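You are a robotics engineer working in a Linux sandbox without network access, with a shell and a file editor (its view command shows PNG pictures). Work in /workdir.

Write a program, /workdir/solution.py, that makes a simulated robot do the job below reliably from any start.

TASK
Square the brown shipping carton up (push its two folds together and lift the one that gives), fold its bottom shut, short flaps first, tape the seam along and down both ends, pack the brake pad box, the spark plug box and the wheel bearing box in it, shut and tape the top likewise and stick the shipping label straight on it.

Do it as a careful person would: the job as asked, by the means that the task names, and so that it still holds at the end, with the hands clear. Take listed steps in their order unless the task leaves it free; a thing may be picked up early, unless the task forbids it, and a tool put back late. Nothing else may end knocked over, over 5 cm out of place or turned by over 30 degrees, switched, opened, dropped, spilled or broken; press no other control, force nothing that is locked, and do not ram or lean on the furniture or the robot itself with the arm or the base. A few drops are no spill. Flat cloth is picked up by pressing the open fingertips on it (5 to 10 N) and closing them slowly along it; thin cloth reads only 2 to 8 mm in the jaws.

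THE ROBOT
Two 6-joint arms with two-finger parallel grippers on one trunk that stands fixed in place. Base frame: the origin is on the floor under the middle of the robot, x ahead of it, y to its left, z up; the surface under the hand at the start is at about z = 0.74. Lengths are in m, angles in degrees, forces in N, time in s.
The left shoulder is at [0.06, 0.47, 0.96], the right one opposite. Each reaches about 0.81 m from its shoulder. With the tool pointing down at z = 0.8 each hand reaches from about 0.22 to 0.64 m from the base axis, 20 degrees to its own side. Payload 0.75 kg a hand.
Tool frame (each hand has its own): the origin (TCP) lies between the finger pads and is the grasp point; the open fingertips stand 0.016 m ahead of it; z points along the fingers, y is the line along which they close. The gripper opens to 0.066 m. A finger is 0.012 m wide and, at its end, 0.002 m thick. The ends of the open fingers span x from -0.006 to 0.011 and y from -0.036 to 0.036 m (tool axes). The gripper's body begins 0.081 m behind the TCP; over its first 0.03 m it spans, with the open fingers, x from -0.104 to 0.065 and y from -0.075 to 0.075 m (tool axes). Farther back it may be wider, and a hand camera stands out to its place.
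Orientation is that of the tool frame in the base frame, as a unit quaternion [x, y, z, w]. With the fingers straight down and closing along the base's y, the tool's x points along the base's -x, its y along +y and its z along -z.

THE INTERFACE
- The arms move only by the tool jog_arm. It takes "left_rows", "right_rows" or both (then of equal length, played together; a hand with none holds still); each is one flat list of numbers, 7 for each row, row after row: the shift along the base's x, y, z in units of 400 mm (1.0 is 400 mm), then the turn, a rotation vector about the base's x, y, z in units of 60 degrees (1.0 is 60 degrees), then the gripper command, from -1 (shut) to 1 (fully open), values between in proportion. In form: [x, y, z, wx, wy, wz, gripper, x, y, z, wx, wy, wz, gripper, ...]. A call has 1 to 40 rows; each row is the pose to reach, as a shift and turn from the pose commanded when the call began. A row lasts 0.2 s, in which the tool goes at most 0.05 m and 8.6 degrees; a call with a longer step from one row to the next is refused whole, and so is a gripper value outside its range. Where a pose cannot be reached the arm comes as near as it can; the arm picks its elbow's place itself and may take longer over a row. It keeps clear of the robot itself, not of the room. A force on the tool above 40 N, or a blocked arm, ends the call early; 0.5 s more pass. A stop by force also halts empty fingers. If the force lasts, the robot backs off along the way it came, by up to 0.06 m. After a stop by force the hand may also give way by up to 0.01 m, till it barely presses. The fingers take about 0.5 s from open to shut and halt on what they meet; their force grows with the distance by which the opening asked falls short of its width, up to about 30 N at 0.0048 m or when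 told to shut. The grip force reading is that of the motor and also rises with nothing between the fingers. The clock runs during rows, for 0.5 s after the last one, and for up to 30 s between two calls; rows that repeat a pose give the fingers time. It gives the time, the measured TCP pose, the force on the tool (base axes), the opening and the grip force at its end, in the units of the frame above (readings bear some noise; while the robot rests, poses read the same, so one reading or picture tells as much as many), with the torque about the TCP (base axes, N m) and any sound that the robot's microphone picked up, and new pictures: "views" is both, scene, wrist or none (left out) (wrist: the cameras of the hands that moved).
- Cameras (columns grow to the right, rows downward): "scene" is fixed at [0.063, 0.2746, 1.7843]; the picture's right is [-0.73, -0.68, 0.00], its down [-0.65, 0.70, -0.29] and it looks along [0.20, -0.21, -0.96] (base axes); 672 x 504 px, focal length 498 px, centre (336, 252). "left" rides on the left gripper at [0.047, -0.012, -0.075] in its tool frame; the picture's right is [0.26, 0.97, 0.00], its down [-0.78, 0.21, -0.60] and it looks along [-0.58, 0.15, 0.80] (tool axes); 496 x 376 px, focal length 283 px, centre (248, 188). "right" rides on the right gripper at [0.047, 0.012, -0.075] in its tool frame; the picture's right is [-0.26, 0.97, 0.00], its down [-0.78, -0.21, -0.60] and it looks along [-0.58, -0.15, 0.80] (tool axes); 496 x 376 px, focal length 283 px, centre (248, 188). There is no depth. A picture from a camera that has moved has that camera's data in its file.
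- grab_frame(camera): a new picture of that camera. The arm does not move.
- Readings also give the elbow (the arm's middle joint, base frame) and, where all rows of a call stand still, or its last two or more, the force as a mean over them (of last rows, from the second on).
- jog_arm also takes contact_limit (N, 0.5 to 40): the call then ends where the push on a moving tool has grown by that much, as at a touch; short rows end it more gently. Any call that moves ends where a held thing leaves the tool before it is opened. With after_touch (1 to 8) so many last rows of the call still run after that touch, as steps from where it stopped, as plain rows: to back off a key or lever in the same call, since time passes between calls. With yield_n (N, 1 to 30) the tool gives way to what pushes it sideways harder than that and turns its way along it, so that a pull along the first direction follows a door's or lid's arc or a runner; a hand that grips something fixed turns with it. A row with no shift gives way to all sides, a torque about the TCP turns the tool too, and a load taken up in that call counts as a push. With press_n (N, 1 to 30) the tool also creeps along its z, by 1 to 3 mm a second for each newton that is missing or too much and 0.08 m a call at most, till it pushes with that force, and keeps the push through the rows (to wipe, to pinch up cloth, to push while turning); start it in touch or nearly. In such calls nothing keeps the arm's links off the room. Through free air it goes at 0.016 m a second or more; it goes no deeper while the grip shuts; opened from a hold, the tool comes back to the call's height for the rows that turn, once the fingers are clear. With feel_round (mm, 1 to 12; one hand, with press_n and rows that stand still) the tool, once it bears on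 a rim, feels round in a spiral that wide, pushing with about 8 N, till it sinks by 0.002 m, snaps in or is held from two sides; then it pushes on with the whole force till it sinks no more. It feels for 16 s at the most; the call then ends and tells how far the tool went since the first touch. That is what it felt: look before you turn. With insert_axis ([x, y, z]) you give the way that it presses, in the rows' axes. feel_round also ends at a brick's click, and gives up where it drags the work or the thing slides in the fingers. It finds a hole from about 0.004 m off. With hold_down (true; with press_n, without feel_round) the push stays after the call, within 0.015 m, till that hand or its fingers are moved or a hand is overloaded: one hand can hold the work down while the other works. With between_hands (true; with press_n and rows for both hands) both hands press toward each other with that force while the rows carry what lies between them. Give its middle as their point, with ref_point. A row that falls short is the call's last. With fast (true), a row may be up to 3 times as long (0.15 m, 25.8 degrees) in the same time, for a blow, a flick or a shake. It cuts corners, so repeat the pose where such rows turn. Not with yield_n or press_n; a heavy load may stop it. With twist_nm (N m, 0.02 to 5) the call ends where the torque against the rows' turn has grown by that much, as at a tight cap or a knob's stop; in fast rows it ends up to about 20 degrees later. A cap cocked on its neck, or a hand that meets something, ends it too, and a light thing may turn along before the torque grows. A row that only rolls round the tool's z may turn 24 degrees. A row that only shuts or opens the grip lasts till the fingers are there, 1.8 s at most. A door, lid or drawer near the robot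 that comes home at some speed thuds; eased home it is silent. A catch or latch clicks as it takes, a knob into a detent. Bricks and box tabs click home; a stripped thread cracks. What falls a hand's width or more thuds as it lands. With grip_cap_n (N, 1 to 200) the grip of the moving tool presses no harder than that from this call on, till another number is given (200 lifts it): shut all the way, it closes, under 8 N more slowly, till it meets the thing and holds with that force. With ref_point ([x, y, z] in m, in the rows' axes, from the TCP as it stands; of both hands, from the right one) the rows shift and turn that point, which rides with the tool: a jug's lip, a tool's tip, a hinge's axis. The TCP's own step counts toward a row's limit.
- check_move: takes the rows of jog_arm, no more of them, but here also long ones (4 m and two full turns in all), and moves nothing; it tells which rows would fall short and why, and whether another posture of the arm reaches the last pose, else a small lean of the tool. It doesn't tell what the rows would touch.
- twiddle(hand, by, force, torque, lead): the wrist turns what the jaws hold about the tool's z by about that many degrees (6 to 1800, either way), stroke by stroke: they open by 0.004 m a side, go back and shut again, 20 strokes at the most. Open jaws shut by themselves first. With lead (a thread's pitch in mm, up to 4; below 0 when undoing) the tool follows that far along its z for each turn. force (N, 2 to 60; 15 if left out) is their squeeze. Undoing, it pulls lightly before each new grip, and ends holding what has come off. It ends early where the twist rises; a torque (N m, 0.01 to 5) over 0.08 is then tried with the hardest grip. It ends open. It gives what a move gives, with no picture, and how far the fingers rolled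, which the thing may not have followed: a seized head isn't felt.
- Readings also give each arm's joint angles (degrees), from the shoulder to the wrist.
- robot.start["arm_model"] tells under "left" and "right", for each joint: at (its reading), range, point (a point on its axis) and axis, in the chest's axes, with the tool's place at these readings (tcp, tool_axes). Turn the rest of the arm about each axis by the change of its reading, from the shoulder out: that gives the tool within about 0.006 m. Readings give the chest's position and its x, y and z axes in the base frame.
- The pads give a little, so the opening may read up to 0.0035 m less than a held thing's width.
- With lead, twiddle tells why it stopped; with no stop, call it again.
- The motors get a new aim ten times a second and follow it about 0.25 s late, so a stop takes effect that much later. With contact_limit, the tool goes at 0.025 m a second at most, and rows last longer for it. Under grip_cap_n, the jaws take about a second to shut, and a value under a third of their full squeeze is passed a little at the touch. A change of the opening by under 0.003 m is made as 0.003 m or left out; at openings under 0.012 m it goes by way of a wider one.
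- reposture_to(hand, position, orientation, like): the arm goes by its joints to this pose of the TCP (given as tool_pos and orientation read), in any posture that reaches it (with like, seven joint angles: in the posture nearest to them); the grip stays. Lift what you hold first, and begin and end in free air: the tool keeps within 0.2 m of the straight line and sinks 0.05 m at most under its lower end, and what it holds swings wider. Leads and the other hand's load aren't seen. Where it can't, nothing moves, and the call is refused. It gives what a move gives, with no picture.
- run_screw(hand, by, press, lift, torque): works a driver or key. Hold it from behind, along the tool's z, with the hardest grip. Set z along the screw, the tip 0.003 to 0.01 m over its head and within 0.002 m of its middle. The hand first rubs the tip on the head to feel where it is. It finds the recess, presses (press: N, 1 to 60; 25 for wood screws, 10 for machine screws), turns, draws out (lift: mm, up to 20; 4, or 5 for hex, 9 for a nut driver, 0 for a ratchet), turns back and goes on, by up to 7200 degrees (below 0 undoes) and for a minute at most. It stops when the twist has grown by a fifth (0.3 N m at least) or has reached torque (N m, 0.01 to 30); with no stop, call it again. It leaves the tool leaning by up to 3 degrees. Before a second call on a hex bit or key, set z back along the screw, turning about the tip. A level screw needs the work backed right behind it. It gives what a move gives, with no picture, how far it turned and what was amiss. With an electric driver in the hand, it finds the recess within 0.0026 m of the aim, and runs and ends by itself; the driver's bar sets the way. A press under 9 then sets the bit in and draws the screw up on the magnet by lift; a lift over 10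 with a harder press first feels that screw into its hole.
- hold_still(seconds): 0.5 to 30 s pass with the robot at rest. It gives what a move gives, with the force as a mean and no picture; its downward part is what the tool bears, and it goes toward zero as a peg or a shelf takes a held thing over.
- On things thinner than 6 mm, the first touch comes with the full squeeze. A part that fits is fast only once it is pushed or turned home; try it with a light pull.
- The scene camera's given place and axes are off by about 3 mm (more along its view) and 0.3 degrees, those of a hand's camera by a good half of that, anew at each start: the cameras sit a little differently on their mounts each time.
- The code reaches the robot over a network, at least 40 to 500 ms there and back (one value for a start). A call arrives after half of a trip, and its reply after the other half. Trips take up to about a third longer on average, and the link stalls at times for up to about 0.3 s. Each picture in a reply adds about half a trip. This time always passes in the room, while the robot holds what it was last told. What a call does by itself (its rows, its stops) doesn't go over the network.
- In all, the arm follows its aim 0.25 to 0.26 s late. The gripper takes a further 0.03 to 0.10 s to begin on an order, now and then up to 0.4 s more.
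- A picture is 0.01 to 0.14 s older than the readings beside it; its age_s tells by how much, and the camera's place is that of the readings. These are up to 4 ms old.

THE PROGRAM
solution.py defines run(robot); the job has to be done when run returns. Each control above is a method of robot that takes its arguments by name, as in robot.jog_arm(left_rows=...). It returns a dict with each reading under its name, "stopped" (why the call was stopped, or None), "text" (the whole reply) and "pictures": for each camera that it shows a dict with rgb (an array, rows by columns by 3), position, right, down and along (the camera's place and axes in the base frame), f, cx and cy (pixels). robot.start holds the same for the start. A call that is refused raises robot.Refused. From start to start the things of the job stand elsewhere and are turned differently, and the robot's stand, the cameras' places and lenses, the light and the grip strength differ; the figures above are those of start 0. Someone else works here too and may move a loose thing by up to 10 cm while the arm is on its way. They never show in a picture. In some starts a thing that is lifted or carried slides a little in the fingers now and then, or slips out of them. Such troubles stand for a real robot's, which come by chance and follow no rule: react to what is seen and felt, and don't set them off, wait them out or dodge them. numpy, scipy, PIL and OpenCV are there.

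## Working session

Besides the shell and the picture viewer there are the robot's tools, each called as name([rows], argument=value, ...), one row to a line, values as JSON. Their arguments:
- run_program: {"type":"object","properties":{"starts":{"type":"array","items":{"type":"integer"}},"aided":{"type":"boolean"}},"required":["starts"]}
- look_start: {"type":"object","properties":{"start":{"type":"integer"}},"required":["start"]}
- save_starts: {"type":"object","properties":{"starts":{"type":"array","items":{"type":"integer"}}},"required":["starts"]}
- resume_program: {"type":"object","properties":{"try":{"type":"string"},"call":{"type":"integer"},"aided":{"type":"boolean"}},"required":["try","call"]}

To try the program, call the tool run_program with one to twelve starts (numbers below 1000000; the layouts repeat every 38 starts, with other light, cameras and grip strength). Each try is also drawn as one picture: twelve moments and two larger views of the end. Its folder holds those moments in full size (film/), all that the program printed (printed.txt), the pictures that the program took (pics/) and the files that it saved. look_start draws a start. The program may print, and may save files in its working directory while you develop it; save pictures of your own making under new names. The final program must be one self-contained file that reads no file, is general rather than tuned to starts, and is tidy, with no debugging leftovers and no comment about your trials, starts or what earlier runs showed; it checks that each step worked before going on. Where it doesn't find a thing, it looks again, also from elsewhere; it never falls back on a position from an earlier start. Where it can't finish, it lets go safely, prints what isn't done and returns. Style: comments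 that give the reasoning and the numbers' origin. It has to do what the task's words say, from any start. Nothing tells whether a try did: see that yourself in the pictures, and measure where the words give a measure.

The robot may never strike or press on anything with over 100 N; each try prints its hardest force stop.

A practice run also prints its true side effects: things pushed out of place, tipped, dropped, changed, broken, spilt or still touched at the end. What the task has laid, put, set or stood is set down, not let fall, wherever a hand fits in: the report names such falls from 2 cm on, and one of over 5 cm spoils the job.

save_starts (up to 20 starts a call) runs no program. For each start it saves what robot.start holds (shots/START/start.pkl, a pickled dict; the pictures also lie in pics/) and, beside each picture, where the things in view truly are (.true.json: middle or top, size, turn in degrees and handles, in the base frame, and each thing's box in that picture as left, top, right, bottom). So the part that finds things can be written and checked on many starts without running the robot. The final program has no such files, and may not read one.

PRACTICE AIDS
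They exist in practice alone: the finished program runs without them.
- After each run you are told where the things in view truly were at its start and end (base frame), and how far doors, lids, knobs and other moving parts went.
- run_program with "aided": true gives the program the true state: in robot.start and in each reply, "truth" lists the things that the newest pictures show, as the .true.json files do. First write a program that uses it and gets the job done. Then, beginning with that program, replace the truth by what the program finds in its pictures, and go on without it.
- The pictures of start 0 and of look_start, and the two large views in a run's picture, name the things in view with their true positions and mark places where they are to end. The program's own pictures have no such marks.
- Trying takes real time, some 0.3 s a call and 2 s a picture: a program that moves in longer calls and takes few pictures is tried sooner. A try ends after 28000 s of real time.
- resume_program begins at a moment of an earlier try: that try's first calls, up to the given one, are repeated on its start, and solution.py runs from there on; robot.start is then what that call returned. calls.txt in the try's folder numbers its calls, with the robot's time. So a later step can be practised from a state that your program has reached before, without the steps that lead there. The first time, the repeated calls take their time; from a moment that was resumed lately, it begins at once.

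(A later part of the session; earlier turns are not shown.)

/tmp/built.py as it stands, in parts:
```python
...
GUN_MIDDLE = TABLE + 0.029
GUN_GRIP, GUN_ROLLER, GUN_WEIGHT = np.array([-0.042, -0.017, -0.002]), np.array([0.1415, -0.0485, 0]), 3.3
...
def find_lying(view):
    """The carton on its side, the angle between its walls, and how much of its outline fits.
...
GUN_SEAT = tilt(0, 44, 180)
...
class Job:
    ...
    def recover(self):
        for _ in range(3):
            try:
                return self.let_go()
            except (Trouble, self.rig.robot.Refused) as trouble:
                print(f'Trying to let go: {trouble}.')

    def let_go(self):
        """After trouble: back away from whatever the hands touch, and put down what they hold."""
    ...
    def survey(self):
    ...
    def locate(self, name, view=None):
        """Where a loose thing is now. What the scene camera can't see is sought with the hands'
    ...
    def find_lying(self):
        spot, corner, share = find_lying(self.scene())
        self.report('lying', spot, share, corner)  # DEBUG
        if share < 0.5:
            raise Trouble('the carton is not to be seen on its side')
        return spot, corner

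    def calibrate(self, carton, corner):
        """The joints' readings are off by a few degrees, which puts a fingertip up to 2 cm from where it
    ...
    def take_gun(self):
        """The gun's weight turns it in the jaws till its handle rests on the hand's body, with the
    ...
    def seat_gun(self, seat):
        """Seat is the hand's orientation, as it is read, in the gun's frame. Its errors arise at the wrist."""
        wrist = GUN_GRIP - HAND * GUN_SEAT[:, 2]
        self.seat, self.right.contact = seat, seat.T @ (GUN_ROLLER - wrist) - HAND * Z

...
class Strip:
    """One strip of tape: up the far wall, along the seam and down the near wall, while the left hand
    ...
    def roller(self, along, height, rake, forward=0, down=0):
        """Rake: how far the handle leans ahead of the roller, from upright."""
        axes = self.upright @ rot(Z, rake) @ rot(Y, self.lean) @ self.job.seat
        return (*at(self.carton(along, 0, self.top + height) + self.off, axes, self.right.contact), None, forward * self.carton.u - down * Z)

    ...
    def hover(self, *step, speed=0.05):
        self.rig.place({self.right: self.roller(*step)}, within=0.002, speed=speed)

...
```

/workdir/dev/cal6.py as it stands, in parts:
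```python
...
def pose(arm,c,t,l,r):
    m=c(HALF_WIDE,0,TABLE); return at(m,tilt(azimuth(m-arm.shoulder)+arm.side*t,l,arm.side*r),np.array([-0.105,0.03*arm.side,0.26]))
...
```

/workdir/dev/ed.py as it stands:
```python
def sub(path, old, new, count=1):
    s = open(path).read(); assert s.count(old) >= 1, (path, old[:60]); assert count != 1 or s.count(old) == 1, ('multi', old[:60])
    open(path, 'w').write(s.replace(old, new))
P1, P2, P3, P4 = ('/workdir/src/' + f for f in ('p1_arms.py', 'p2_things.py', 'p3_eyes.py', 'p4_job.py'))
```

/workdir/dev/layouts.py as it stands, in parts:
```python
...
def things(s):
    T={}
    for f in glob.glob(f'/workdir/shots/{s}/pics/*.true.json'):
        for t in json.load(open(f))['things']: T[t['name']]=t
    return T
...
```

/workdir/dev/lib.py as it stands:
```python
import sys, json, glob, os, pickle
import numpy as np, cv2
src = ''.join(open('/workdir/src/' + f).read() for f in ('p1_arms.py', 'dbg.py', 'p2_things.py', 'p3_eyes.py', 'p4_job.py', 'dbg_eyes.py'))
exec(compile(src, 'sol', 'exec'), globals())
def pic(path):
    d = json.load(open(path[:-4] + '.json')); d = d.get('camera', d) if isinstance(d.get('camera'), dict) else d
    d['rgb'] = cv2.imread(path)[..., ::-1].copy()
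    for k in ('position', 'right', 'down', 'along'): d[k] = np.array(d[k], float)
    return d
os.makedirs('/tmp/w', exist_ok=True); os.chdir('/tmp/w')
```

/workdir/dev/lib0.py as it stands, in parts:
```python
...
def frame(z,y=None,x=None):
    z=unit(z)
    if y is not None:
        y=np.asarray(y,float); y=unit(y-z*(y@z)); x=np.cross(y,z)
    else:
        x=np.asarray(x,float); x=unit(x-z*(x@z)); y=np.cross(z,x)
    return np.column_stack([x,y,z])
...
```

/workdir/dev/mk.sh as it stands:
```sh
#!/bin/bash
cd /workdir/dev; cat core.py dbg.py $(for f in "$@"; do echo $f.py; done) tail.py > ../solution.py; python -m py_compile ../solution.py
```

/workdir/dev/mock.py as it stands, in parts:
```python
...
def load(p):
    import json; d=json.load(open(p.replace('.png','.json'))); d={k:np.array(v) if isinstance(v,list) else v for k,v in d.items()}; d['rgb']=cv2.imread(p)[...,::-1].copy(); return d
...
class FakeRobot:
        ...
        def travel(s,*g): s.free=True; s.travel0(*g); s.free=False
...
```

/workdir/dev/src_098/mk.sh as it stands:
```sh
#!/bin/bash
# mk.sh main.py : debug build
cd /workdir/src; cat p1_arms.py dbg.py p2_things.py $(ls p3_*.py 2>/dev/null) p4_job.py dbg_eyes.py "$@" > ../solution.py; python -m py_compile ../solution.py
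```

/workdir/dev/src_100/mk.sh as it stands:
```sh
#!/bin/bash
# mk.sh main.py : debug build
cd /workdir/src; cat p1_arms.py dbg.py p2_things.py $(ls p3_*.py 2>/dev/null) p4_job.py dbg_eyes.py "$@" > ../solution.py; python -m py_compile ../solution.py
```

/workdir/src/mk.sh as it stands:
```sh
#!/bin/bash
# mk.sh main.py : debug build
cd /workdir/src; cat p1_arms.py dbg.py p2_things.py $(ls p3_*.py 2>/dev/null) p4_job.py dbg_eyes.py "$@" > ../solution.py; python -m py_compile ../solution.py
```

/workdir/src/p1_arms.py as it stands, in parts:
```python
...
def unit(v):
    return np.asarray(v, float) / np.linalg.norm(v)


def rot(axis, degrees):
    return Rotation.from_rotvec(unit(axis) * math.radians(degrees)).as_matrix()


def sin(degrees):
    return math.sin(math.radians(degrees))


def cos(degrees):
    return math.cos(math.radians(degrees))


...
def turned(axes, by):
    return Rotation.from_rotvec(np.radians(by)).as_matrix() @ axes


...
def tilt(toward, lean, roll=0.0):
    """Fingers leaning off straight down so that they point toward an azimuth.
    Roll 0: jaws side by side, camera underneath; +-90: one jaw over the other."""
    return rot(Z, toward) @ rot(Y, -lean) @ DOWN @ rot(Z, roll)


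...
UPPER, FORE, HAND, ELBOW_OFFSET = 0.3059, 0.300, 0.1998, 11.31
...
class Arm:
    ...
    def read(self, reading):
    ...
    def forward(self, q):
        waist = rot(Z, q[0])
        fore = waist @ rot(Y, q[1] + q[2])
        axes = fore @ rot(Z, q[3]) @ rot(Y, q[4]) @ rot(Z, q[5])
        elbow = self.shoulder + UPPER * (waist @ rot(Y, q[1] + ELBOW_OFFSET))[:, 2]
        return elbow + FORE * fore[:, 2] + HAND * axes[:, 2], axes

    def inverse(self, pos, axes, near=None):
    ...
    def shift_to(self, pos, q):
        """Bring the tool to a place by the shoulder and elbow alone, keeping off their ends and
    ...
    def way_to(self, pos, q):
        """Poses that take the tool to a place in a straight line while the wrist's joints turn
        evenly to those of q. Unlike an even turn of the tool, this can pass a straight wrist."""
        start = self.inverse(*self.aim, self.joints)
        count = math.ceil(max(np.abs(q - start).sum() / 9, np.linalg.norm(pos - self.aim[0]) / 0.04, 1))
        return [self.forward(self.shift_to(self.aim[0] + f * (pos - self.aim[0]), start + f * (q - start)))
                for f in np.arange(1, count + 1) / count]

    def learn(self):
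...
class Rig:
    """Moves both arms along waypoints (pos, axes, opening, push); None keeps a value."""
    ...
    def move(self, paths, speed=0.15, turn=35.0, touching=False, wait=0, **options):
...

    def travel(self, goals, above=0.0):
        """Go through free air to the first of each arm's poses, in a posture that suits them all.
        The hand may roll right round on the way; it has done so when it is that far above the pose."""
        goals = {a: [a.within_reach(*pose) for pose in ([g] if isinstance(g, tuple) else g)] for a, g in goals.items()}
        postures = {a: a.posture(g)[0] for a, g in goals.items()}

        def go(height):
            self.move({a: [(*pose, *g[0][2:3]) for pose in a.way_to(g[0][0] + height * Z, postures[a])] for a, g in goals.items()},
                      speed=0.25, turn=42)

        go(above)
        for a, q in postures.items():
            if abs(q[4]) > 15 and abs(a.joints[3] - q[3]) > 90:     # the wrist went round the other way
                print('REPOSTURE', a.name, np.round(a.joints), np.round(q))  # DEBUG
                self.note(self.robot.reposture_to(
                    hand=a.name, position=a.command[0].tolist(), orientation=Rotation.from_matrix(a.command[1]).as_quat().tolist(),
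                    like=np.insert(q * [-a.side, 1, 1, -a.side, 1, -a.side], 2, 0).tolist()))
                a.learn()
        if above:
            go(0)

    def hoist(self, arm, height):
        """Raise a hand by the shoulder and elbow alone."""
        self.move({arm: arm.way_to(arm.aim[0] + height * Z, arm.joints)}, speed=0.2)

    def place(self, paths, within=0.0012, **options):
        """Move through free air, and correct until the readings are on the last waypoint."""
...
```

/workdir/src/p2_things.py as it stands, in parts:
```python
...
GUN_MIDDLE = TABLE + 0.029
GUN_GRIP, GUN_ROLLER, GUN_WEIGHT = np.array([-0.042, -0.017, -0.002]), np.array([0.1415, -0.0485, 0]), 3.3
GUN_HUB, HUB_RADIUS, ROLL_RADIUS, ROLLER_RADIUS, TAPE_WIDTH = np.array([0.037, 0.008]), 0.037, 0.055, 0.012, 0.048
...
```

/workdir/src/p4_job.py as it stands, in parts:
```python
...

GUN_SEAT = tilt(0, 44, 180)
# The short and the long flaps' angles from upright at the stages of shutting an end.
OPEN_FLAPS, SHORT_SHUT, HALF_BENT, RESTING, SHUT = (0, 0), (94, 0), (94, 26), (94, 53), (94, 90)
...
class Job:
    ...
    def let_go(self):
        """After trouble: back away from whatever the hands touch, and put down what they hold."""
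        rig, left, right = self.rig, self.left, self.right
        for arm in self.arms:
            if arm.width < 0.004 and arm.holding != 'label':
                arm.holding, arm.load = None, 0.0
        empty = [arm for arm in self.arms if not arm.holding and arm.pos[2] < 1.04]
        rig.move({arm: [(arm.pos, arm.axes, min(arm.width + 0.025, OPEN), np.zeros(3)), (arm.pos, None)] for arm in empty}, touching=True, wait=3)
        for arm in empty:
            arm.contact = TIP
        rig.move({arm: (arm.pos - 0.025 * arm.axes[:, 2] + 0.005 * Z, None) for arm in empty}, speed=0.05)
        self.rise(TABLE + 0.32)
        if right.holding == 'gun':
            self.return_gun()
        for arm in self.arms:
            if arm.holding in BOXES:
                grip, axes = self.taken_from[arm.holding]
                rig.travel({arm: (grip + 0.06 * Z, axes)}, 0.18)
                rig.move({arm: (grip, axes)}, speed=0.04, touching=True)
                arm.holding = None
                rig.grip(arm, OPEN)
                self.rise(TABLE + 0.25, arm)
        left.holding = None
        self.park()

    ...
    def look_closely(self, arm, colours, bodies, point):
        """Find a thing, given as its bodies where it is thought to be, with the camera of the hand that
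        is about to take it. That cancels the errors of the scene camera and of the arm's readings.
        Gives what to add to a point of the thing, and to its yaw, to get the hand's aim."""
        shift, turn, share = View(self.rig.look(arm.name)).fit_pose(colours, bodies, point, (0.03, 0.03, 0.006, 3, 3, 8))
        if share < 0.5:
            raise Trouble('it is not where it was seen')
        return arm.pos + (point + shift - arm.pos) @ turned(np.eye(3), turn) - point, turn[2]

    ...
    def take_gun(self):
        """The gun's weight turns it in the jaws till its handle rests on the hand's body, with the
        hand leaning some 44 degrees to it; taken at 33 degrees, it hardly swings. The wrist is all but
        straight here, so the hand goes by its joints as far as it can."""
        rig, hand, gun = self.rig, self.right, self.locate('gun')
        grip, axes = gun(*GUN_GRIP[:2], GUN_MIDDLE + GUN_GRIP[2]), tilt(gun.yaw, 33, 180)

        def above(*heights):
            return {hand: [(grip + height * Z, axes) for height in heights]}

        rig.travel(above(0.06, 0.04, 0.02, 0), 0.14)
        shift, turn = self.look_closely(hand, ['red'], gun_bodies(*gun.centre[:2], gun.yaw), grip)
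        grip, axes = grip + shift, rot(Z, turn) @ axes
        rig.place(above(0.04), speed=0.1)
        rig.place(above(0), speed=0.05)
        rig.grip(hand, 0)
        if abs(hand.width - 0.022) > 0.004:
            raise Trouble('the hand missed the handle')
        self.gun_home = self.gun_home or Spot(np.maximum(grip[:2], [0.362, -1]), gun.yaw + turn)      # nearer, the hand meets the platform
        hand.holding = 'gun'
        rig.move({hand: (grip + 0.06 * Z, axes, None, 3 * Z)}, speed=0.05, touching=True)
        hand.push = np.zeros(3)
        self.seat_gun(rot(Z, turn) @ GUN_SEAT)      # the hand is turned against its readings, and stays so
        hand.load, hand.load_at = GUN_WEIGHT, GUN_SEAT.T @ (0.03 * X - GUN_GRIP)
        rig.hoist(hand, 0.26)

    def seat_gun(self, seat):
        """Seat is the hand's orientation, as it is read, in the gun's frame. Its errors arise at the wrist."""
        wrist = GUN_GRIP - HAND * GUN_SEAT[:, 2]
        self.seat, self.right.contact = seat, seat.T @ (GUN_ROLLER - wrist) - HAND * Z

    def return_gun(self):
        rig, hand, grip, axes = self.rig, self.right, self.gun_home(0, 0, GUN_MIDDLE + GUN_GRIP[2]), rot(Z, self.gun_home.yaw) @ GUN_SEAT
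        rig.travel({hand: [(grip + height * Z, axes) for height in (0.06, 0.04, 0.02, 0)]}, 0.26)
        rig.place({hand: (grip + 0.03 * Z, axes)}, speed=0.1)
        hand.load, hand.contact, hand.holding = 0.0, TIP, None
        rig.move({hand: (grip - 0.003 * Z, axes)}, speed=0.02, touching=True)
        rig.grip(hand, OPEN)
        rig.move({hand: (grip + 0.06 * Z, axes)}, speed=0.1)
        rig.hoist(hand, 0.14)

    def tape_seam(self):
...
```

```bash
cd /workdir; for s in 1 2 3 5 8 9 10 11 15 19 20 24; do echo $s $(grep -h "^errors" runs/103_start$s/printed.txt | tr -s ' ') $(grep -h "^SEE carton.*err" runs/103_start$s/printed.txt | sed -E 's/.*err (\S+ \S+ \S+).*/(\1)/' | sed -n '2p;12p'); done
```

```text
1 errors [ 1. -0.6 0.6 -2. 0.6 4.2 -0.9 0.1 -0. 0.8 1.4 0.3] [-5. -5.] 0.63
2 errors [-1.5 0.2 -0.7 3.3 -0.5 1.5 0.7 0.1 -0.1 -2. -1.2 -2.1] [ 6. -4.] 0.66
3 errors [ 0.7 -0.5 0.1 -2.4 -2.4 -0.4 -0.3 0.1 0. -1.7 -1.1 1.5] [ 3. -2.] 0.61
5 errors [-0.1 0.3 -0.2 0.7 -3.6 1.6 -0.5 0.2 -0.4 1. -3.1 -1.3] [16. 1.] 0.73
8 errors [-1.1 0.3 -0.6 1.3 -2.3 -0.6 -0.5 -0.2 0.3 -1.2 0.5 1.3] [15. -0.] 0.73
9 errors [ 1.9 -0.2 0.3 -1.4 2.7 0.8 0.5 0.4 -0.3 1.9 -3.3 -3.7] [1. 4.] 0.71
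10 errors [-0.7 -0.1 0.5 2.7 2.5 -1.7 0.2 0.1 0. 1.2 1.9 -1. ] [-12. 0.] 0.66
11 errors [-0.1 -0.1 0.1 2.3 2. -0.2 0.9 0.1 0. -1.2 -1. -0.7] [-2. -9.] 0.73
15 errors [-1.3 -0.2 0.3 2.8 -1.9 -1.9 -0.6 -0.2 0.4 1.2 -1.4 1.9] [-4. -9.] 0.73
19 errors [-0.5 0. -0.3 0.3 -1.7 0.9 -1. -0.1 0.3 -0.1 0.1 -0.6] [ 8. -0.] 0.68
20 errors [ 0.6 -0.2 0.5 0.4 0.8 -3.9 1.8 0.3 0.1 -3. -3. 3. ] [-2. 10.] 0.74
24 errors [-0.4 0.1 -0.3 -0.1 0.3 -2.2 1.6 0.4 0.1 -3.4 -0.5 1.4] [ 2. -3.] 0.71
```

```bash
cd /workdir; awk '/===== tape the bottom/,0' runs/103_start19/printed.txt | head -22 | cut -c1-170 | tr -s ' '; echo; awk '/===== tape the top/,0' runs/103_start1/printed.txt | grep -v "^SEE\|^  t\|trouble" | head -48 | cut -c1-200 | tr -s ' '
```

```text
===== tape the bottom 414.0
SEE carton (0.4102,-0.0044,-23.5) 0.86 corner 87.2 true None {}
SEE gun (0.5840,-0.3212,23.9) 1.00 
close [-4. 0. -3.] [-0. -4. -1.1] 0.9
bared 1
-- sight | rol 132 17 39 | F -1 1 -8 | TRUE 117 46 40 psi 1 hv -7 t103 box 0 -4 w21.7 o 0 0 0
seam [3. 6. 0.] [ 0.4 -0.2 -0.7] [0.23 0.5 ] 0.8
close [ 1. 64. -61.] [0. 8.9 0. ] 0.62
-- sight | rol 131 20 41 | F -3 -6 -8 | TRUE 113 50 44 psi 0 hv -7 t104 box 0 -4 w21.7 o 0 0 0
seam [3. 6. 0.] [ 0.4 -0.2 -0.7] [0.23 0.49] 0.8
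close [ -2. 68. -68.] [0. 9.6 0. ] 0.6
-- sight | rol 131 18 39 | F 3 5 0 | TRUE 115 50 41 psi 1 hv -6 t103 box 0 -4 w21.7 o 0 0 0
seam [3. 6. 0.] [ 0.4 -0.2 -0.7] [0.23 0.49] 0.8
close [ 1. 64. -63.] [0. 9. 0.] 0.59
-- sight | rol 133 19 37 | F 1 2 -8 | TRUE 116 51 38 psi 1 hv -5 t103 box 0 -4 w21.7 o 0 0 0
seam [3. 6. 0.] [ 0.4 -0.2 -0.7] [0.23 0.49] 0.8
close [ 4. 70. -66.] [0. 9.4 0. ] 0.59
Trying to tape the bottom: the gun does not sit in the hand as it should.
-- trouble l lag [0 0 0] F [-2 -2 -2] at [0.22 0.581 1.046] q [ 35 -31 119 0 93 0] r lag [0 0 0] F [ 2 4 -5] at [ 0.535 -0.046 1.032] q [ 43 28 34 6 66 -3
 t 504.9 ang 87.7 [0.373, -0.087, 0.876] yaw -23.0 tilt 90 {'back bot': 53, 'front bot': 54, 'left bot': 95, 'right bot': 92} [('brake', [0.472, 0.379, 0.755], 12.0, 0),
REMARK 514.0 ['right hand out of reach, approached as far as the arm can: row 35 (row 35: joint 6 at its end (1 is at the shoulder); short by 0.01 m and 4.0 degrees)']
REMARK 514.9 ['right hand out of reach, approached as far as the arm can: row 1 (row 1: joint 6 at its end (1 is at the shoulder); short by 0.015 m and 6.0 degrees)']

===== tape the top 1341.0
close [-2. -2. -2.] [-0.5 -3.8 -1.4] 0.91
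REMARK 1375.5 ['stopped in row 7 (right hand): the held thing left the tool; the commanded pose is now the measured one']
Trying to tape the top: stopped in row 7 (right hand): the held thing left the tool; the commanded pose is now the measured one.
CLIP 2 r [ 77 2 100] [134 1 42]
close [-3. -2. -2.] [-0.3 -3.7 -1.3] 0.91
bared 0
-- sight | rol 124 1 41 | F -4 -6 -7 | TRUE 111 32 36 psi -1 hv -7 t99 box 4 1 w21.8 o 0 0 0
seam [-3. -7. -1.] [ 5.1 -1.5 0.7] [0.15 0.47] 1.7
close [ 5. 37. -37.] [ 0. 11.5 0. ] 0.72
-- sight | rol 125 0 42 | F -1 -1 -3 | TRUE 115 33 36 psi -1 hv -6 t99 box 4 1 w21.8 o 0 0 0
seam [-3. -7. -1.] [ 5.1 -1.5 0.7] [0.16 0.46] 1.7
close [ 4. 37. -36.] [ 0. 11.3 0. ] 0.77
-- sight | rol 125 -1 38 | F 5 9 -3 | TRUE 112 30 33 psi -1 hv -7 t99 box 4 1 w21.8 o 0 0 0
seam [-3. -7. -1.] [ 5.1 -1.5 0.7] [0.16 0.47] 1.7
close [ 7. 36. -36.] [ 0. 11.4 0. ] 0.77
-- sight | rol 126 1 40 | F 0 3 -7 | TRUE 112 33 35 psi -1 hv -6 t100 box 4 1 w21.8 o 0 0 0
seam [-3. -7. -1.] [ 5.1 -1.5 0.7] [0.16 0.46] 1.7
close [ 6. 41. -38.] [ 0. 11.5 0. ] 0.74
Trying to tape the top: the gun does not sit in the hand as it should.
close [-2. -1. -1.] [ 0.1 -3.9 -1.1] 0.9
bared 0
-- sight | rol 125 1 40 | F 6 9 -3 | TRUE 109 48 45 psi -2 hv -4 t103 box 5 1 w21.8 o 0 0 0
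seam [-2. -6. -1.] [ 5.1 -1.5 0.6] [0.16 0.47] 1.7
close [ -8. 3. -50.] [ 0. 18.8 0. ] 0.65
-- sight | rol 127 0 40 | F -2 -2 -5 | TRUE 114 44 43 psi -1 hv -6 t102 box 5 1 w21.8 o 0 0 0
seam [-2. -6. -1.] [ 5.1 -1.5 0.6] [0.16 0.47] 1.7
close [ -7. 10. -47.] [ 0. 18.4 0. ] 0.66
-- sight | rol 122 24 35 | F 7 12 0 | TRUE 106 9 33 psi -1 hv 21 t87 box 5 1 w21.8 o 0 0 0
seam [-2. -6. -1.] [ 5.1 -1.5 0.6] [0.16 0.47] 1.7
close [ 7. 6. -9.] [0. 1.2 0. ] 0.77
-- sight | rol 125 39 43 | F 1 1 -2 | TRUE 110 23 40 psi 1 hv 26 t89 box 5 1 w21.8 o 0 0 0
seam [-2. -6. -1.] [ 5.1 -1.5 0.6] [0.16 0.47] 1.6
close [ -0. 23. -23.] [0. 1.5 0. ] 0.69
Trying to tape the top: the gun does not sit in the hand as it should.
REMARK 1635.0 ["right hand out of reach, approached as far as the arm can: row 3 (row 3: the arm can't take that pose from this posture; short by 0.003 m and 2.0 degrees)"]
REMARK 1636.2 ["right hand out of reach, approached as far as the arm can: row 1 (row 1: the arm can't take that pose from this posture; short by 0.01 m and 5.0 degrees)"]
REMARK 1637.4 ["right hand out of reach, approached as far as the arm can: row 1 (row 1: the arm can't take that pose from this posture; short by 0.008 m and 4.0 degrees)"]
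REMARK 1638.6 ["right hand out of reach, approached as far as the arm can: row 1 (row 1: the arm can't take that pose from this posture; short by 0.008 m and 4.0 degrees)"]
REMARK 1639.7 ["right hand out of reach, approached as far as the arm can: row 1 (row 1: the arm can't take that pose from this posture; short by 0.007 m and 4.0 degrees)"]
REMARK 1640.9 ["right hand out of reach, approached as far as the arm can: row 1 (row 1: the arm can't take that pose from this posture; short by 0.008 m and 4.0 degrees)"]
REMARK 1642.1 ["right hand out of reach, approached as far as the arm can: row 1 (row 1: the arm can't take that pose from this posture; short by 0.015 m and 8.0 degrees)"]
REMARK 1643.2 ["right hand out of reach, approached as far as the arm can: row 1 (row 1: the arm can't take that pose from this posture; short by 0.01 m and 6.0 degrees)"]
close [-3. -3. -1.] [-1. -4.1 -1.4] 0.9
bared 0
-- sight | rol 126 0 40 | F 1 2 -4 | TRUE 113 26 39 psi -1 hv -9 t98 box 5 1 w21.8 o 0 0 0
seam [-2. -4. -0.] [ 4.2 -1.2 -0. ] [0.17 0.47] 1.3
close [ 1. 28. -26.] [ 0. 10. 0.] 0.75
```

```bash
cd /workdir; grep -h "^seam" runs/103_start*/printed.txt | tr -s ' ' | awk 'NR%4==1' | cut -c6-60 | paste - - - | column -t -s$'\t'; cat > /tmp/sa.py <<'E'
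exec(open('/workdir/dev/lib.py').read())
ims=[]
for s,k in ((19,0),(1,8),(9,0),(1,1),(3,0),(2,1)):
    D=[d for d in pickle.load(open(f'/workdir/runs/103_start{s}/data.pkl','rb')) if d.get('ahead')==1]
    ims.append(np.asarray(D[k]['picture']['rgb'])[...,::-1])
cv2.imwrite('/tmp/m.png',np.vstack([np.hstack(ims[:3]),np.hstack(ims[3:])]))
E
python /tmp/sa.py
```

```text
bash: column: command not found
```

View /tmp/m.png

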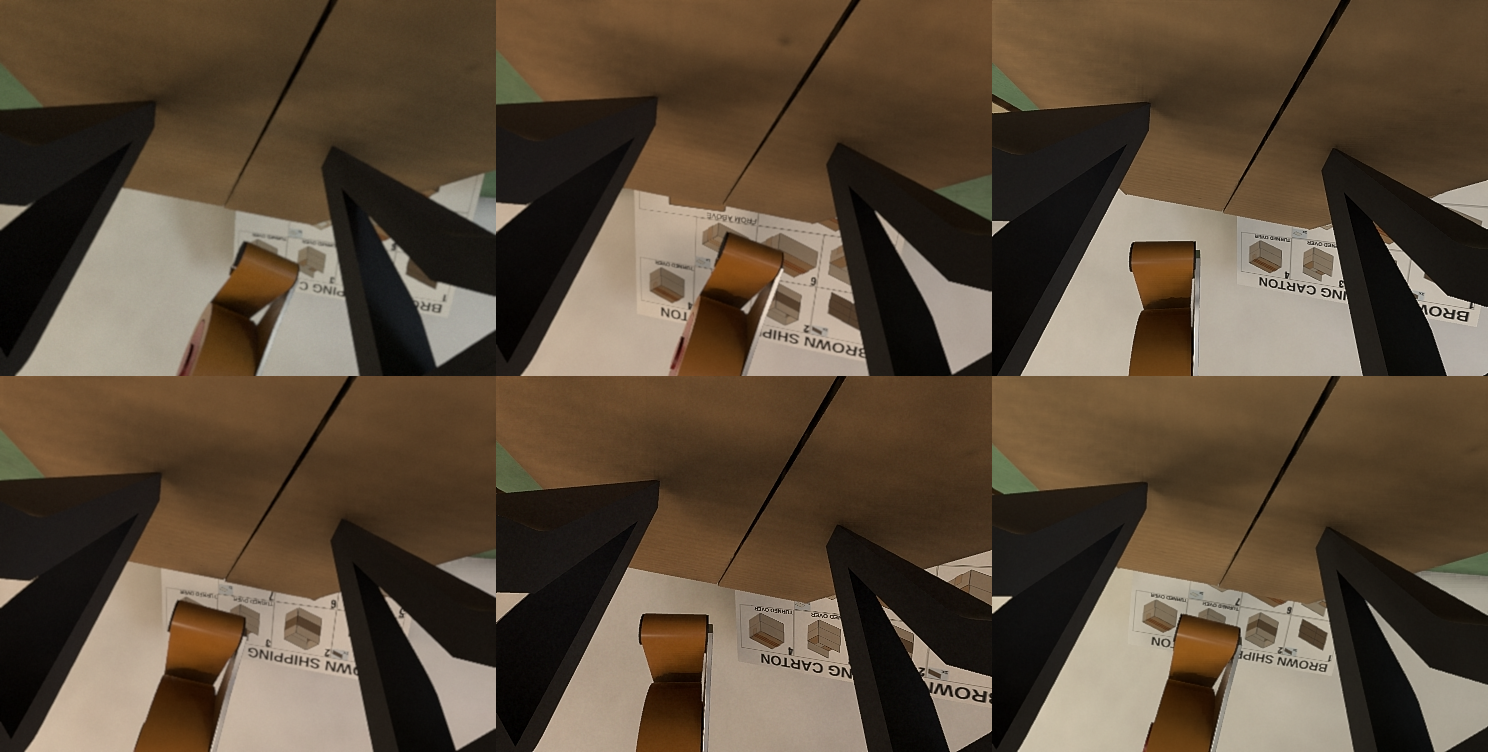

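```bash
cd /workdir; awk '/===== tape the top/,0' runs/103_start10/printed.txt | grep -v "^  t" | head -26 | sed -E "s/right hand out of reach, approached as far as the arm can: row [0-9]+ //" | cut -c1-210 | tr -s ' '; grep -B3 -A4 "held thing" runs/103_start11/printed.txt | sed -E "s/right hand out of reach, approached as far as the arm can: row [0-9]+ //" | cut -c1-260 | tr -s ' '; grep -h "^seam" runs/103_start*/printed.txt | tr -s ' ' | awk 'NR%5==1' | cut -c6-60 | paste - - -
```

```text
===== tape the top 954.3
SEE carton (0.3525,-0.0072,-19.4) 0.99 corner 91.2 true None {}
SEE gun (0.4053,-0.3724,14.8) 1.00 err -9 1 2 
close [ 1. 5. -4.] [ 0.8 -2.3 -0.7] 0.89
REMARK 985.4 ['stopped in row 4 (right hand): the held thing left the tool; the commanded pose is now the measured one']
Trying to tape the top: stopped in row 4 (right hand): the held thing left the tool; the commanded pose is now the measured one.
-- trouble l lag [0 0 0] F [-1 0 -1] at [0.217 0.579 1.044] q [ 35 -32 119 0 93 0] r lag [0 0 0] F [2 0 0] at [ 0.55 -0.38 1.009] q [ 13 -28 156 -12 -6 -167]
CLIP 2 r [ 28 3 -208] [ -21 2 -159]
SEE carton (0.3525,-0.0071,-19.4) 0.98 corner 91.1 true None {}
SEE gun (0.3656,-0.4393,20.8) 1.00 err -9 1 2 
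close [ 1. 5. -1.] [ 0.3 -2.2 -1. ] 0.91
REMARK 1012.3 ["(row 2: the arm would meet the robot's body; short by 0.011 m and 0.0 degrees)"]
REMARK 1013.2 ["(row 1: the arm would meet the robot's body; short by 0.017 m and 0.0 degrees)"]
REMARK 1014.0 ["(row 1: the arm would meet the robot's body; short by 0.026 m and 0.0 degrees)"]
REMARK 1014.8 ["(row 1: the arm would meet the robot's body; short by 0.035 m and 1.0 degrees)"]
Trying to tape the top: a hand does not get to its place.
-- trouble l lag [0 0 0] F [-1 -1 -1] at [0.217 0.579 1.044] q [ 35 -32 119 0 93 0] r lag [0 0 0] F [ 2 -1 2] at [ 0.339 -0.463 0.788] q [-11 4 158 125 20 27]
REMARK 1017.4 ["(row 1: the arm would meet the robot's body; short by 0.011 m and 1.0 degrees)"]
REMARK 1018.2 ["(row 1: the arm would meet the robot's body; short by 0.02 m and 1.0 degrees)"]
REMARK 1019.1 ["(row 1: the arm would meet the robot's body; short by 0.029 m and 1.0 degrees)"]
SEE carton (0.3524,-0.0072,-19.4) 0.99 corner 91.2 true None {}
SEE gun (0.3657,-0.4393,20.7) 0.99 err -9 1 2 
close [ 1. 5. -0.] [ 0.1 -2.6 -1. ] 0.91
REMARK 1043.5 ["(row 1: the arm would meet the robot's body; short by 0.006 m and 0.0 degrees)"]
REMARK 1044.3 ["(row 1: the arm would meet the robot's body; short by 0.013 m and 0.0 degrees)"]
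REMARK 1045.1 ["(row 1: the arm would meet the robot's body; short by 0.022 m and 0.0 degrees)"]
laid 0.04159999999999998
REMARK 566.8 ['(row 32: joint 6 at its end (1 is at the shoulder); short by 0.015 m and 4.0 degrees)']
REMARK 567.8 ['(row 1: joint 6 at its end (1 is at the shoulder); short by 0.021 m and 5.0 degrees)']
REMARK 572.5 ['heard: thud', 'stopped in row 4 (right hand): the held thing left the tool; the commanded pose is now the measured one']
Trying to let go: stopped in row 4 (right hand): the held thing left the tool; the commanded pose is now the measured one.
-- returned l lag [0 0 0] F [ 0 1 -2] at [0.22 0.581 1.047] q [ 34 -31 118 0 94 -1] r lag [0 0 0] F [-2 2 -3] at [ 0.221 -0.58 1.043] q [-34 -31 119 0 92 1]
 t 586.4 ang None [0.334, -0.095, 0.876] yaw -23.0 tilt 90 {} 
SEE carton (0.3699,-0.0181,-23.1) 0.96 corner 87.4 true None {}
strip 1.0
[1. 2. 0.] [-1.5 -0.6 -0.1] [0.23 0.46] 0.5	[-2. -9. 6.] [ 3.9 -0.8 -0.4] [0.08 0.08 0.02] 3.5	[-3. -7. -1.] [ 5.1 -1.5 0.7] [0.16 0.46] 1.7
[-2. -4. -0.] [ 4.2 -1.2 -0. ] [0.17 0.47] 1.3	[2. 5. 0.] [-0.7 -0.6 -1.2] [0.23 0.48] 0.9	[ 1. -2. 2.] [ 3.4 1.4 -0.4] [0.1 0.08 0.03] 1.3
[-1. 2. -2.] [-1.4 3.2 -0.3] [0.08 0.08 0.03] 1.3	[1. 2. 0.] [-1.7 0.4 -0.2] [0.16 0.48] 0.5	[3. 6. 0.] [ 0.4 -0.2 -0.7] [0.23 0.49] 0.8
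[1. 3. 0.] [ 0.3 -0.2 -0.7] [0.23 0.49] 0.4	[2. 5. 0.] [ 0.3 -0.1 -1. ] [0.22 0.48] 0.8	[2. 6. 0.] [-0.8 0.3 -0.4] [0.18 0.49] 0.9
[-1. 1. -4.] [-2.1 1.5 -0.3] [0.11 0.08 0.04] 1.9	[1. 2. 4.] [ 3.1 0.1 -2.4] [0.1 0.09 0.05] 1.9	[ 0. 0. -0.] [ 0.9 -0.1 -0.1] [0.18 0.48] 0.2
[0. 1. 0.] [-0.4 0. 0.4] [0.23 0.47] 0.2	[-2. 6. -4.] [-1.2 1.8 0.4] [0.1 0.07 0.04] 1.9	[-0. -3. 2.] [ 3.8 1.3 -0.1] [0.09 0.09 0.03] 1.3
[1. 3. 0.] [-1.6 -0. 0.9] [0.22 0.48] 0.6	[0. 0. 0.] [ 0.8 -0.8 0.3] [0.14 0.49] 0.3	[-12. -2. -1.] [ 3.1 -0.4 -1. ] [0.1 0.06 0.03] 1.9
[-11. 6. -6.] [-1.4 2.2 -1.1] [0.08 0.09 0.03] 2.9		
```

```bash
cd /workdir; awk '$2>552 && $2<578' runs/103_start11/calls.txt | tr '\n' ';'; echo; awk '$2>954 && $2<990' runs/103_start10/calls.txt | tr '\n' ';'; echo;  awk '$2>1345 && $2<1380' runs/103_start1/calls.txt | tr '\n' ';'; echo; grep -h "SEE gun" runs/103_start{1,10,11}/printed.txt | tr '\n' ';'; grep -h -A1 "held thing" runs/103_start1/printed.txt | grep trouble | cut -c90-; grep -h "held thing\|thud" runs/{09[5-9],10[0-3]}_start*/printed.txt -H | grep REMARK | cut -c1-130
```

```text
274 554.2 s jog_arm;275 557.1 s jog_arm;276 558.7 s jog_arm;277 559.6 s jog_arm;278 566.8 s jog_arm;279 567.8 s jog_arm;280 570.5 s jog_arm;281 572.5 s jog_arm;282 574.1 s jog_arm;283 575.4 s jog_arm;284 576.8 s jog_arm;
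466 954.3 s jog_arm;467 954.4 s grab_frame;468 961.7 s jog_arm;469 961.8 s grab_frame;470 962.4 s grab_frame;471 969.9 s jog_arm;472 973.2 s jog_arm;473 975.0 s jog_arm;474 975.1 s grab_frame;475 976.3 s jog_arm;476 977.4 s jog_arm;477 978.2 s jog_arm;478 979.8 s jog_arm;479 981.5 s jog_arm;480 983.3 s jog_arm;481 985.4 s jog_arm;482 985.5 s grab_frame;483 987.2 s jog_arm;484 988.5 s jog_arm;485 989.8 s jog_arm;
561 1349.3 s jog_arm;562 1349.8 s grab_frame;563 1350.9 s grab_frame;564 1360.9 s jog_arm;565 1362.1 s jog_arm;566 1364.3 s jog_arm;567 1364.7 s grab_frame;568 1366.5 s jog_arm;569 1367.7 s jog_arm;570 1368.8 s jog_arm;571 1370.8 s jog_arm;572 1372.8 s jog_arm;573 1375.5 s jog_arm;574 1376.0 s grab_frame;575 1378.2 s jog_arm;576 1379.8 s jog_arm;
SEE gun (0.3856,-0.3766,11.4) 0.98 err 4 4 1 ;SEE gun (0.3810,-0.3819,11.5) 0.98 err -1 -1 1 ;SEE gun (0.3809,-0.3820,11.4) 0.98 err -1 -1 1 ;SEE gun (0.4190,-0.3767,16.1) 0.99 err -1 -1 1 ;SEE gun (0.4160,-0.3789,15.2) 0.99 err -1 -1 1 ;SEE gun (0.4133,-0.3789,16.8) 0.98 err -1 -1 1 ;SEE gun (0.4154,-0.3748,14.2) 0.96 err -2 -1 1 ;SEE gun (0.4118,-0.3793,15.8) 0.98 err -1 -0 1 ;SEE gun (0.3854,-0.3802,11.8) 0.99 err 3 1 2 ;SEE gun (0.3731,-0.3801,11.7) 0.99 err -9 1 2 ;SEE gun (0.3731,-0.3802,11.8) 0.99 err -9 1 2 ;SEE gun (0.4053,-0.3724,14.8) 1.00 err -9 1 2 ;SEE gun (0.3656,-0.4393,20.8) 1.00 err -9 1 2 ;SEE gun (0.3657,-0.4393,20.7) 0.99 err -9 1 2 ;SEE gun (0.3657,-0.4393,20.8) 0.98 err -9 1 2 ;SEE gun (0.5208,-0.3430,25.6) 0.97  ;SEE gun (0.5191,-0.3516,25.6) 0.97  ;SEE gun (0.5190,-0.3517,25.7) 0.97  ;SEE gun (0.6517,-0.3349,81.8) 0.94  ;  0]  r lag [0 0 0] F [ 1 -1  2] at [ 0.385 -0.405  0.811] q [ 10   3 150 164   7  13]
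runs/100_start1/printed.txt:REMARK 935.1 ['heard: thud']
runs/100_start4/printed.txt:REMARK 1455.8 ['right hand out of reach, approached as far as the arm can: row 16 (row 16: joint 4 at 
runs/101_start1/printed.txt:REMARK 1483.9 ['stopped in row 4 (right hand): the held thing left the tool; the commanded pose is now
runs/103_start1/printed.txt:REMARK 1375.5 ['stopped in row 7 (right hand): the held thing left the tool; the commanded pose is now
runs/103_start10/printed.txt:REMARK 985.4 ['stopped in row 4 (right hand): the held thing left the tool; the commanded pose is now
runs/103_start11/printed.txt:REMARK 572.5 ['heard: thud', 'stopped in row 4 (right hand): the held thing left the tool; the comman
```

```bash
cd /workdir; cat > /tmp/gg.py <<'E'
exec(open('/workdir/dev/lib.py').read())
for f in sorted(glob.glob('/workdir/runs/%s_start*/data.pkl'%sys.argv[1]),key=lambda f:int(f.split('start')[1].split('/')[0])):
    D=[d for d in pickle.load(open(f,'rb')) if 'what' in d]; o=''; last=None
    for d in D:
        w=d['what'] if isinstance(d['what'],str) else 'x'
        if w in('sight','back') and w!=last and d['gun']:
            g=d['gun']; pos,ax=d['read']; G=ax@d['seat'].T
            e=unit(np.array(g['centre'])-g['handles'][0]); z=G[:,2]*[1,1,0]; z=unit(z)*sin(g.get('tilt',90))+Z*cos(g.get('tilt',90)); z=unit(z-e*(z@e)); Gt=np.c_[e,np.cross(z,e),z]@rot(Z,-10.3)
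            p=1000*(pos-g['centre'])@Gt; h=ax[:,2]@Gt; y=ax[:,1]@Gt
            o+=' %s(%.0f %.0f %.0f|%.0f %.0f %.0f)'%(w[0],*p,math.degrees(math.atan2(h[0],-h[2])),math.degrees(y[0]),math.degrees(y[2]))
        last=w
    print(f.split('start')[1].split('/')[0],o)
E
python /tmp/gg.py 103
```

```text
1  s(-48 -16 -1|52 -0 -0) s(-45 -15 0|54 0 -0) b(-52 -18 -4|52 0 -0) s(-51 -16 0|53 0 -0)
2  s(-44 -13 -10|50 1 -0) b(-43 -21 -10|49 1 1) s(-44 -13 -10|50 0 -0) b(-44 -20 -10|45 1 -1)
3  s(-45 -5 -5|36 0 0) b(-39 -9 -12|36 0 1) s(-43 -6 -6|35 -0 0) b(-37 -11 -11|36 0 2)
5  s(-47 -5 -12|51 -1 -0) b(-37 -12 -12|49 -0 -0) s(-46 -4 -12|50 0 -0) b(-36 -12 -13|46 0 -1)
8  s(-52 -10 -3|50 -0 -0) b(-45 -11 -9|49 -0 -1) s(-53 -11 -3|50 -0 -0) b(-46 -12 -10|47 0 -2)
9  s(-45 -17 -18|33 0 0) b(-46 -18 -7|31 0 0) s(-50 -16 -23|48 -0 0) b(-54 -18 -13|44 0 -1)
10  s(-42 -28 -5|36 0 0) b(-52 -26 -1|34 0 0)
11  s(-42 -19 -5|33 0 0) b(-46 -19 1|31 -0 0) s(-46 -18 -11|50 -1 -0) b(-52 -18 -6|46 0 -1)
15  s(-44 -12 -5|46 0 -0) b(-39 -16 -7|44 0 0) s(-42 -12 -2|35 0 0) b(-39 -16 -3|35 0 1)
19  s(-45 -9 -1|51 0 0)
20  s(-48 -14 -16|49 1 -0) b(-52 -16 -9|46 1 1)
24  s(-45 -20 -7|52 0 -0) b(-51 -24 -1|47 1 -1) s(-46 -20 -7|52 0 -0) b(-52 -24 -2|46 1 -1)
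```

```bash
cd /workdir; grep -h -B1 -A2 REPOSTURE runs/{09*,10*}_start*/printed.txt | cut -c1-200 | head; grep -h -B1 reposture runs/*/calls.txt | grep -v "^--" | paste - - | tail -8
```

```text
240 398.9 s jog_arm	241 403.2 s reposture_to
240 398.9 s jog_arm	241 403.2 s reposture_to
240 395.9 s jog_arm	241 398.5 s reposture_to
240 398.9 s jog_arm	241 403.4 s reposture_to
240 398.9 s jog_arm	241 403.4 s reposture_to
240 398.9 s jog_arm	241 403.4 s reposture_to
```

```bash
cd /workdir; cp -r src dev/src_103; python - <<'E'
exec(open('/workdir/dev/ed.py').read())
sub(P1, '''        evenly to those of q. Unlike an even turn of the tool, this can pass a straight wrist."""
''', '''        evenly to those of q. Unlike an even turn of the tool, this can pass a straight wrist. It has to do so
        briskly, with the other joints at rest, or the robot begins to whirl the wrist round the other way."""
''')
sub(P1, '''        return [self.forward(self.shift_to(self.aim[0] + f * (pos - self.aim[0]), start + f * (q - start)))
                for f in np.arange(1, count + 1) / count]
''', '''        way = np.linspace(np.r_[start, self.aim[0]], np.r_[q, pos], count + 1)[1:]
        if start[4] * q[4] < 0 and abs(q[4] - start[4]) > 16:
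            passed = np.argmax(way[:, 4] * q[4] > 0)
            way[:-1, 4] = np.sign(way[:-1, 4]) * np.maximum(np.abs(way[:-1, 4]), 12)
            way = np.insert(way, [passed] * 3, way[passed], axis=0)
            way[passed:passed + 3, 4] = np.sign(q[4]) * np.array([-12, -4, 4])
        return [self.forward(self.shift_to(step[6:], step[:6])) for step in way]

    def over(self, pos, axes, height):
        """That far above a pose, with the wrist's joints as they are there."""
        return self.forward(self.shift_to(pos + height * Z, self.inverse(pos, axes, self.joints)))
''')
sub(P1, '''    def travel(self, goals, above=0.0):
        """Go through free air to the first of each arm's poses, in a posture that suits them all.
        The hand may roll right round on the way; it has done so when it is that far above the pose."""''',
'''    def travel(self, goals, above=0.0, then=None):
        """Go through free air to the first of each arm's poses, in a posture that suits them all, or to a height
        above it and then to another. The hand may roll right round on the way; it has done so at the first height."""''')
sub(P1, "        if above:\n            go(0)\n", "        if then is not None:\n            go(then)\n")
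sub(P4, "rig.travel({arm: (grip + 0.06 * Z, axes)}, 0.18)", "rig.travel({arm: (grip + 0.06 * Z, axes)}, 0.18, 0)")
sub(P4, '''        """The gun's weight turns it in the jaws till its handle rests on the hand's body, with the
        hand leaning some 44 degrees to it; taken at 33 degrees, it hardly swings. The wrist is all but
        straight here, so the hand goes by its joints as far as it can."""
        rig, hand, gun = self.rig, self.right, self.locate('gun')
        grip, axes = gun(*GUN_GRIP[:2], GUN_MIDDLE + GUN_GRIP[2]), tilt(gun.yaw, 33, 180)

        def above(*heights):
            return {hand: [(grip + height * Z, axes) for height in heights]}

        rig.travel(above(0.06, 0.04, 0.02, 0), 0.14)
''', '''        """The gun's weight may turn it in the jaws till its handle rests on the hand's body, with the hand leaning
        some 50 degrees to it. The hand takes it leaning as far as the platform allows, so that it swings little.
        The wrist is all but straight here, so the hand goes up and down by the shoulder and elbow alone."""
        rig, hand, gun = self.rig, self.right, self.locate('gun')
        grip = gun(*GUN_GRIP[:2], GUN_MIDDLE + GUN_GRIP[2])
        axes = tilt(gun.yaw, np.interp(grip[0], [0.3, 0.375], [17, 38]), 180)
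        rig.travel({hand: (grip, axes)}, 0.2, 0.055)
''')
sub(P4, '''        rig.place(above(0.04), speed=0.1)
        rig.place(above(0), speed=0.05)
''', '''        rig.place({hand: hand.over(grip, axes, 0.04)}, speed=0.1)
        rig.place({hand: (grip, axes)}, speed=0.05)
''')
sub(P4, "rig.move({hand: (grip + 0.06 * Z, axes, None, 3 * Z)}, speed=0.05, touching=True)", "rig.move({hand: (*hand.over(grip, axes, 0.06), None, 3 * Z)}, speed=0.05, touching=True)")
sub(P4, '''        self.seat_gun(rot(Z, turn) @ GUN_SEAT)      # the hand is turned against its readings, and stays so
''', '''        self.seat, hand.contact = GUN_SEAT, GUN_SEAT.T @ (GUN_ROLLER - GUN_GRIP)
''')
sub(P4, '''    def seat_gun(self, seat):
        """Seat is the hand's orientation, as it is read, in the gun's frame. Its errors arise at the wrist."""
        wrist = GUN_GRIP - HAND * GUN_SEAT[:, 2]
        self.seat, self.right.contact = seat, seat.T @ (GUN_ROLLER - wrist) - HAND * Z

''', '')
sub(P4, "GUN_SEAT = tilt(0, 44, 180)\n", "GUN_SEAT = tilt(0, 44, 180)     # the hand's orientation in the gun's frame, to within 10 degrees\n")
sub(P4, '''        rig.travel({hand: [(grip + height * Z, axes) for height in (0.06, 0.04, 0.02, 0)]}, 0.26)
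        rig.place({hand: (grip + 0.03 * Z, axes)}, speed=0.1)
''', '''        rig.travel({hand: (grip, axes)}, 0.32, 0.06)
        rig.place({hand: hand.over(grip, axes, 0.03)}, speed=0.1)
''')
sub(P4, '''        rig.move({hand: (grip + 0.06 * Z, axes)}, speed=0.1)
        rig.hoist(hand, 0.14)
''', '''        rig.hoist(hand, 0.2)
''')
sub(P2, "np.array([-0.042, -0.017, -0.002])", "np.array([-0.042, -0.017, -0.005])")
sub(P4, "(0.03, 0.03, 0.006, 3, 3, 8)", "(0.03, 0.03, 0.001, 0, 0, 8)")
sub(P4, "return arm.pos + (point + shift - arm.pos) @ turned(np.eye(3), turn) - point, turn[2]", "return shift, turn[2]")
E
cat > dev/gun_run.py <<'E'
@guarded
def run(robot):
    j = Job(robot); rig = j.rig; j.survey(); j.calibrate(*j.find_lying()); j.carton = j.work; R = j.right
    play = Rig.play
    def p(self, *a, **k):
        try: play(self, *a, **k)
        finally:
            if R.holding: print('   q', rig.time, np.round(R.joints[3:]).astype(int), 'w%.1f' % (1000 * R.width))
    Rig.play = p
    lc = j.look_closely
    def l(arm, *a):
        o = lc(arm, *a); DATA.append(dict(close=rig.last['pictures']['right'], truth=rig.last.get('truth'), gun=(*j.things['gun'].centre[:2], j.things['gun'].yaw))); return o
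    j.look_closely = l
    for k in range(7):
        try:
            print('== cycle', k); s = Strip(j, j.carton); j.take_gun()
            rig.travel({R: [s.roller(0.125, 0.12, 0), s.roller(s.END, 0, 0), s.roller(0, 0, 9), s.roller(-s.END, -0.05, s.STEEP)]})
            s.hover(0.125, 0.04, 0, speed=0.15); j.check_gun('sight', s.top)
            rig.move({R: s.roller(-s.END, 0.1, 20)}); j.let_go()
        except Trouble as t: print('Trying to:', t); j.recover()
E
src/mk.sh /workdir/dev/gun_run.py; for n in 1 11 19 20 24 25; do python dev/mock.py $n | tr '|' '\n' | grep "^ 05t\|^ 05 \|^ 13\|EXC" | tr '\n' '|'; echo; done
```

```text
 13tape the top/747 R plat 0.028@106, GUN 0.010@422 |
 13tape the top/708 R GUN 0.010@402 |

 13tape the top/729 R GUN 0.010@414 |
 13tape the top/682 R GUN 0.010@391 |
 13tape the top/680 R GUN 0.010@374 |
```

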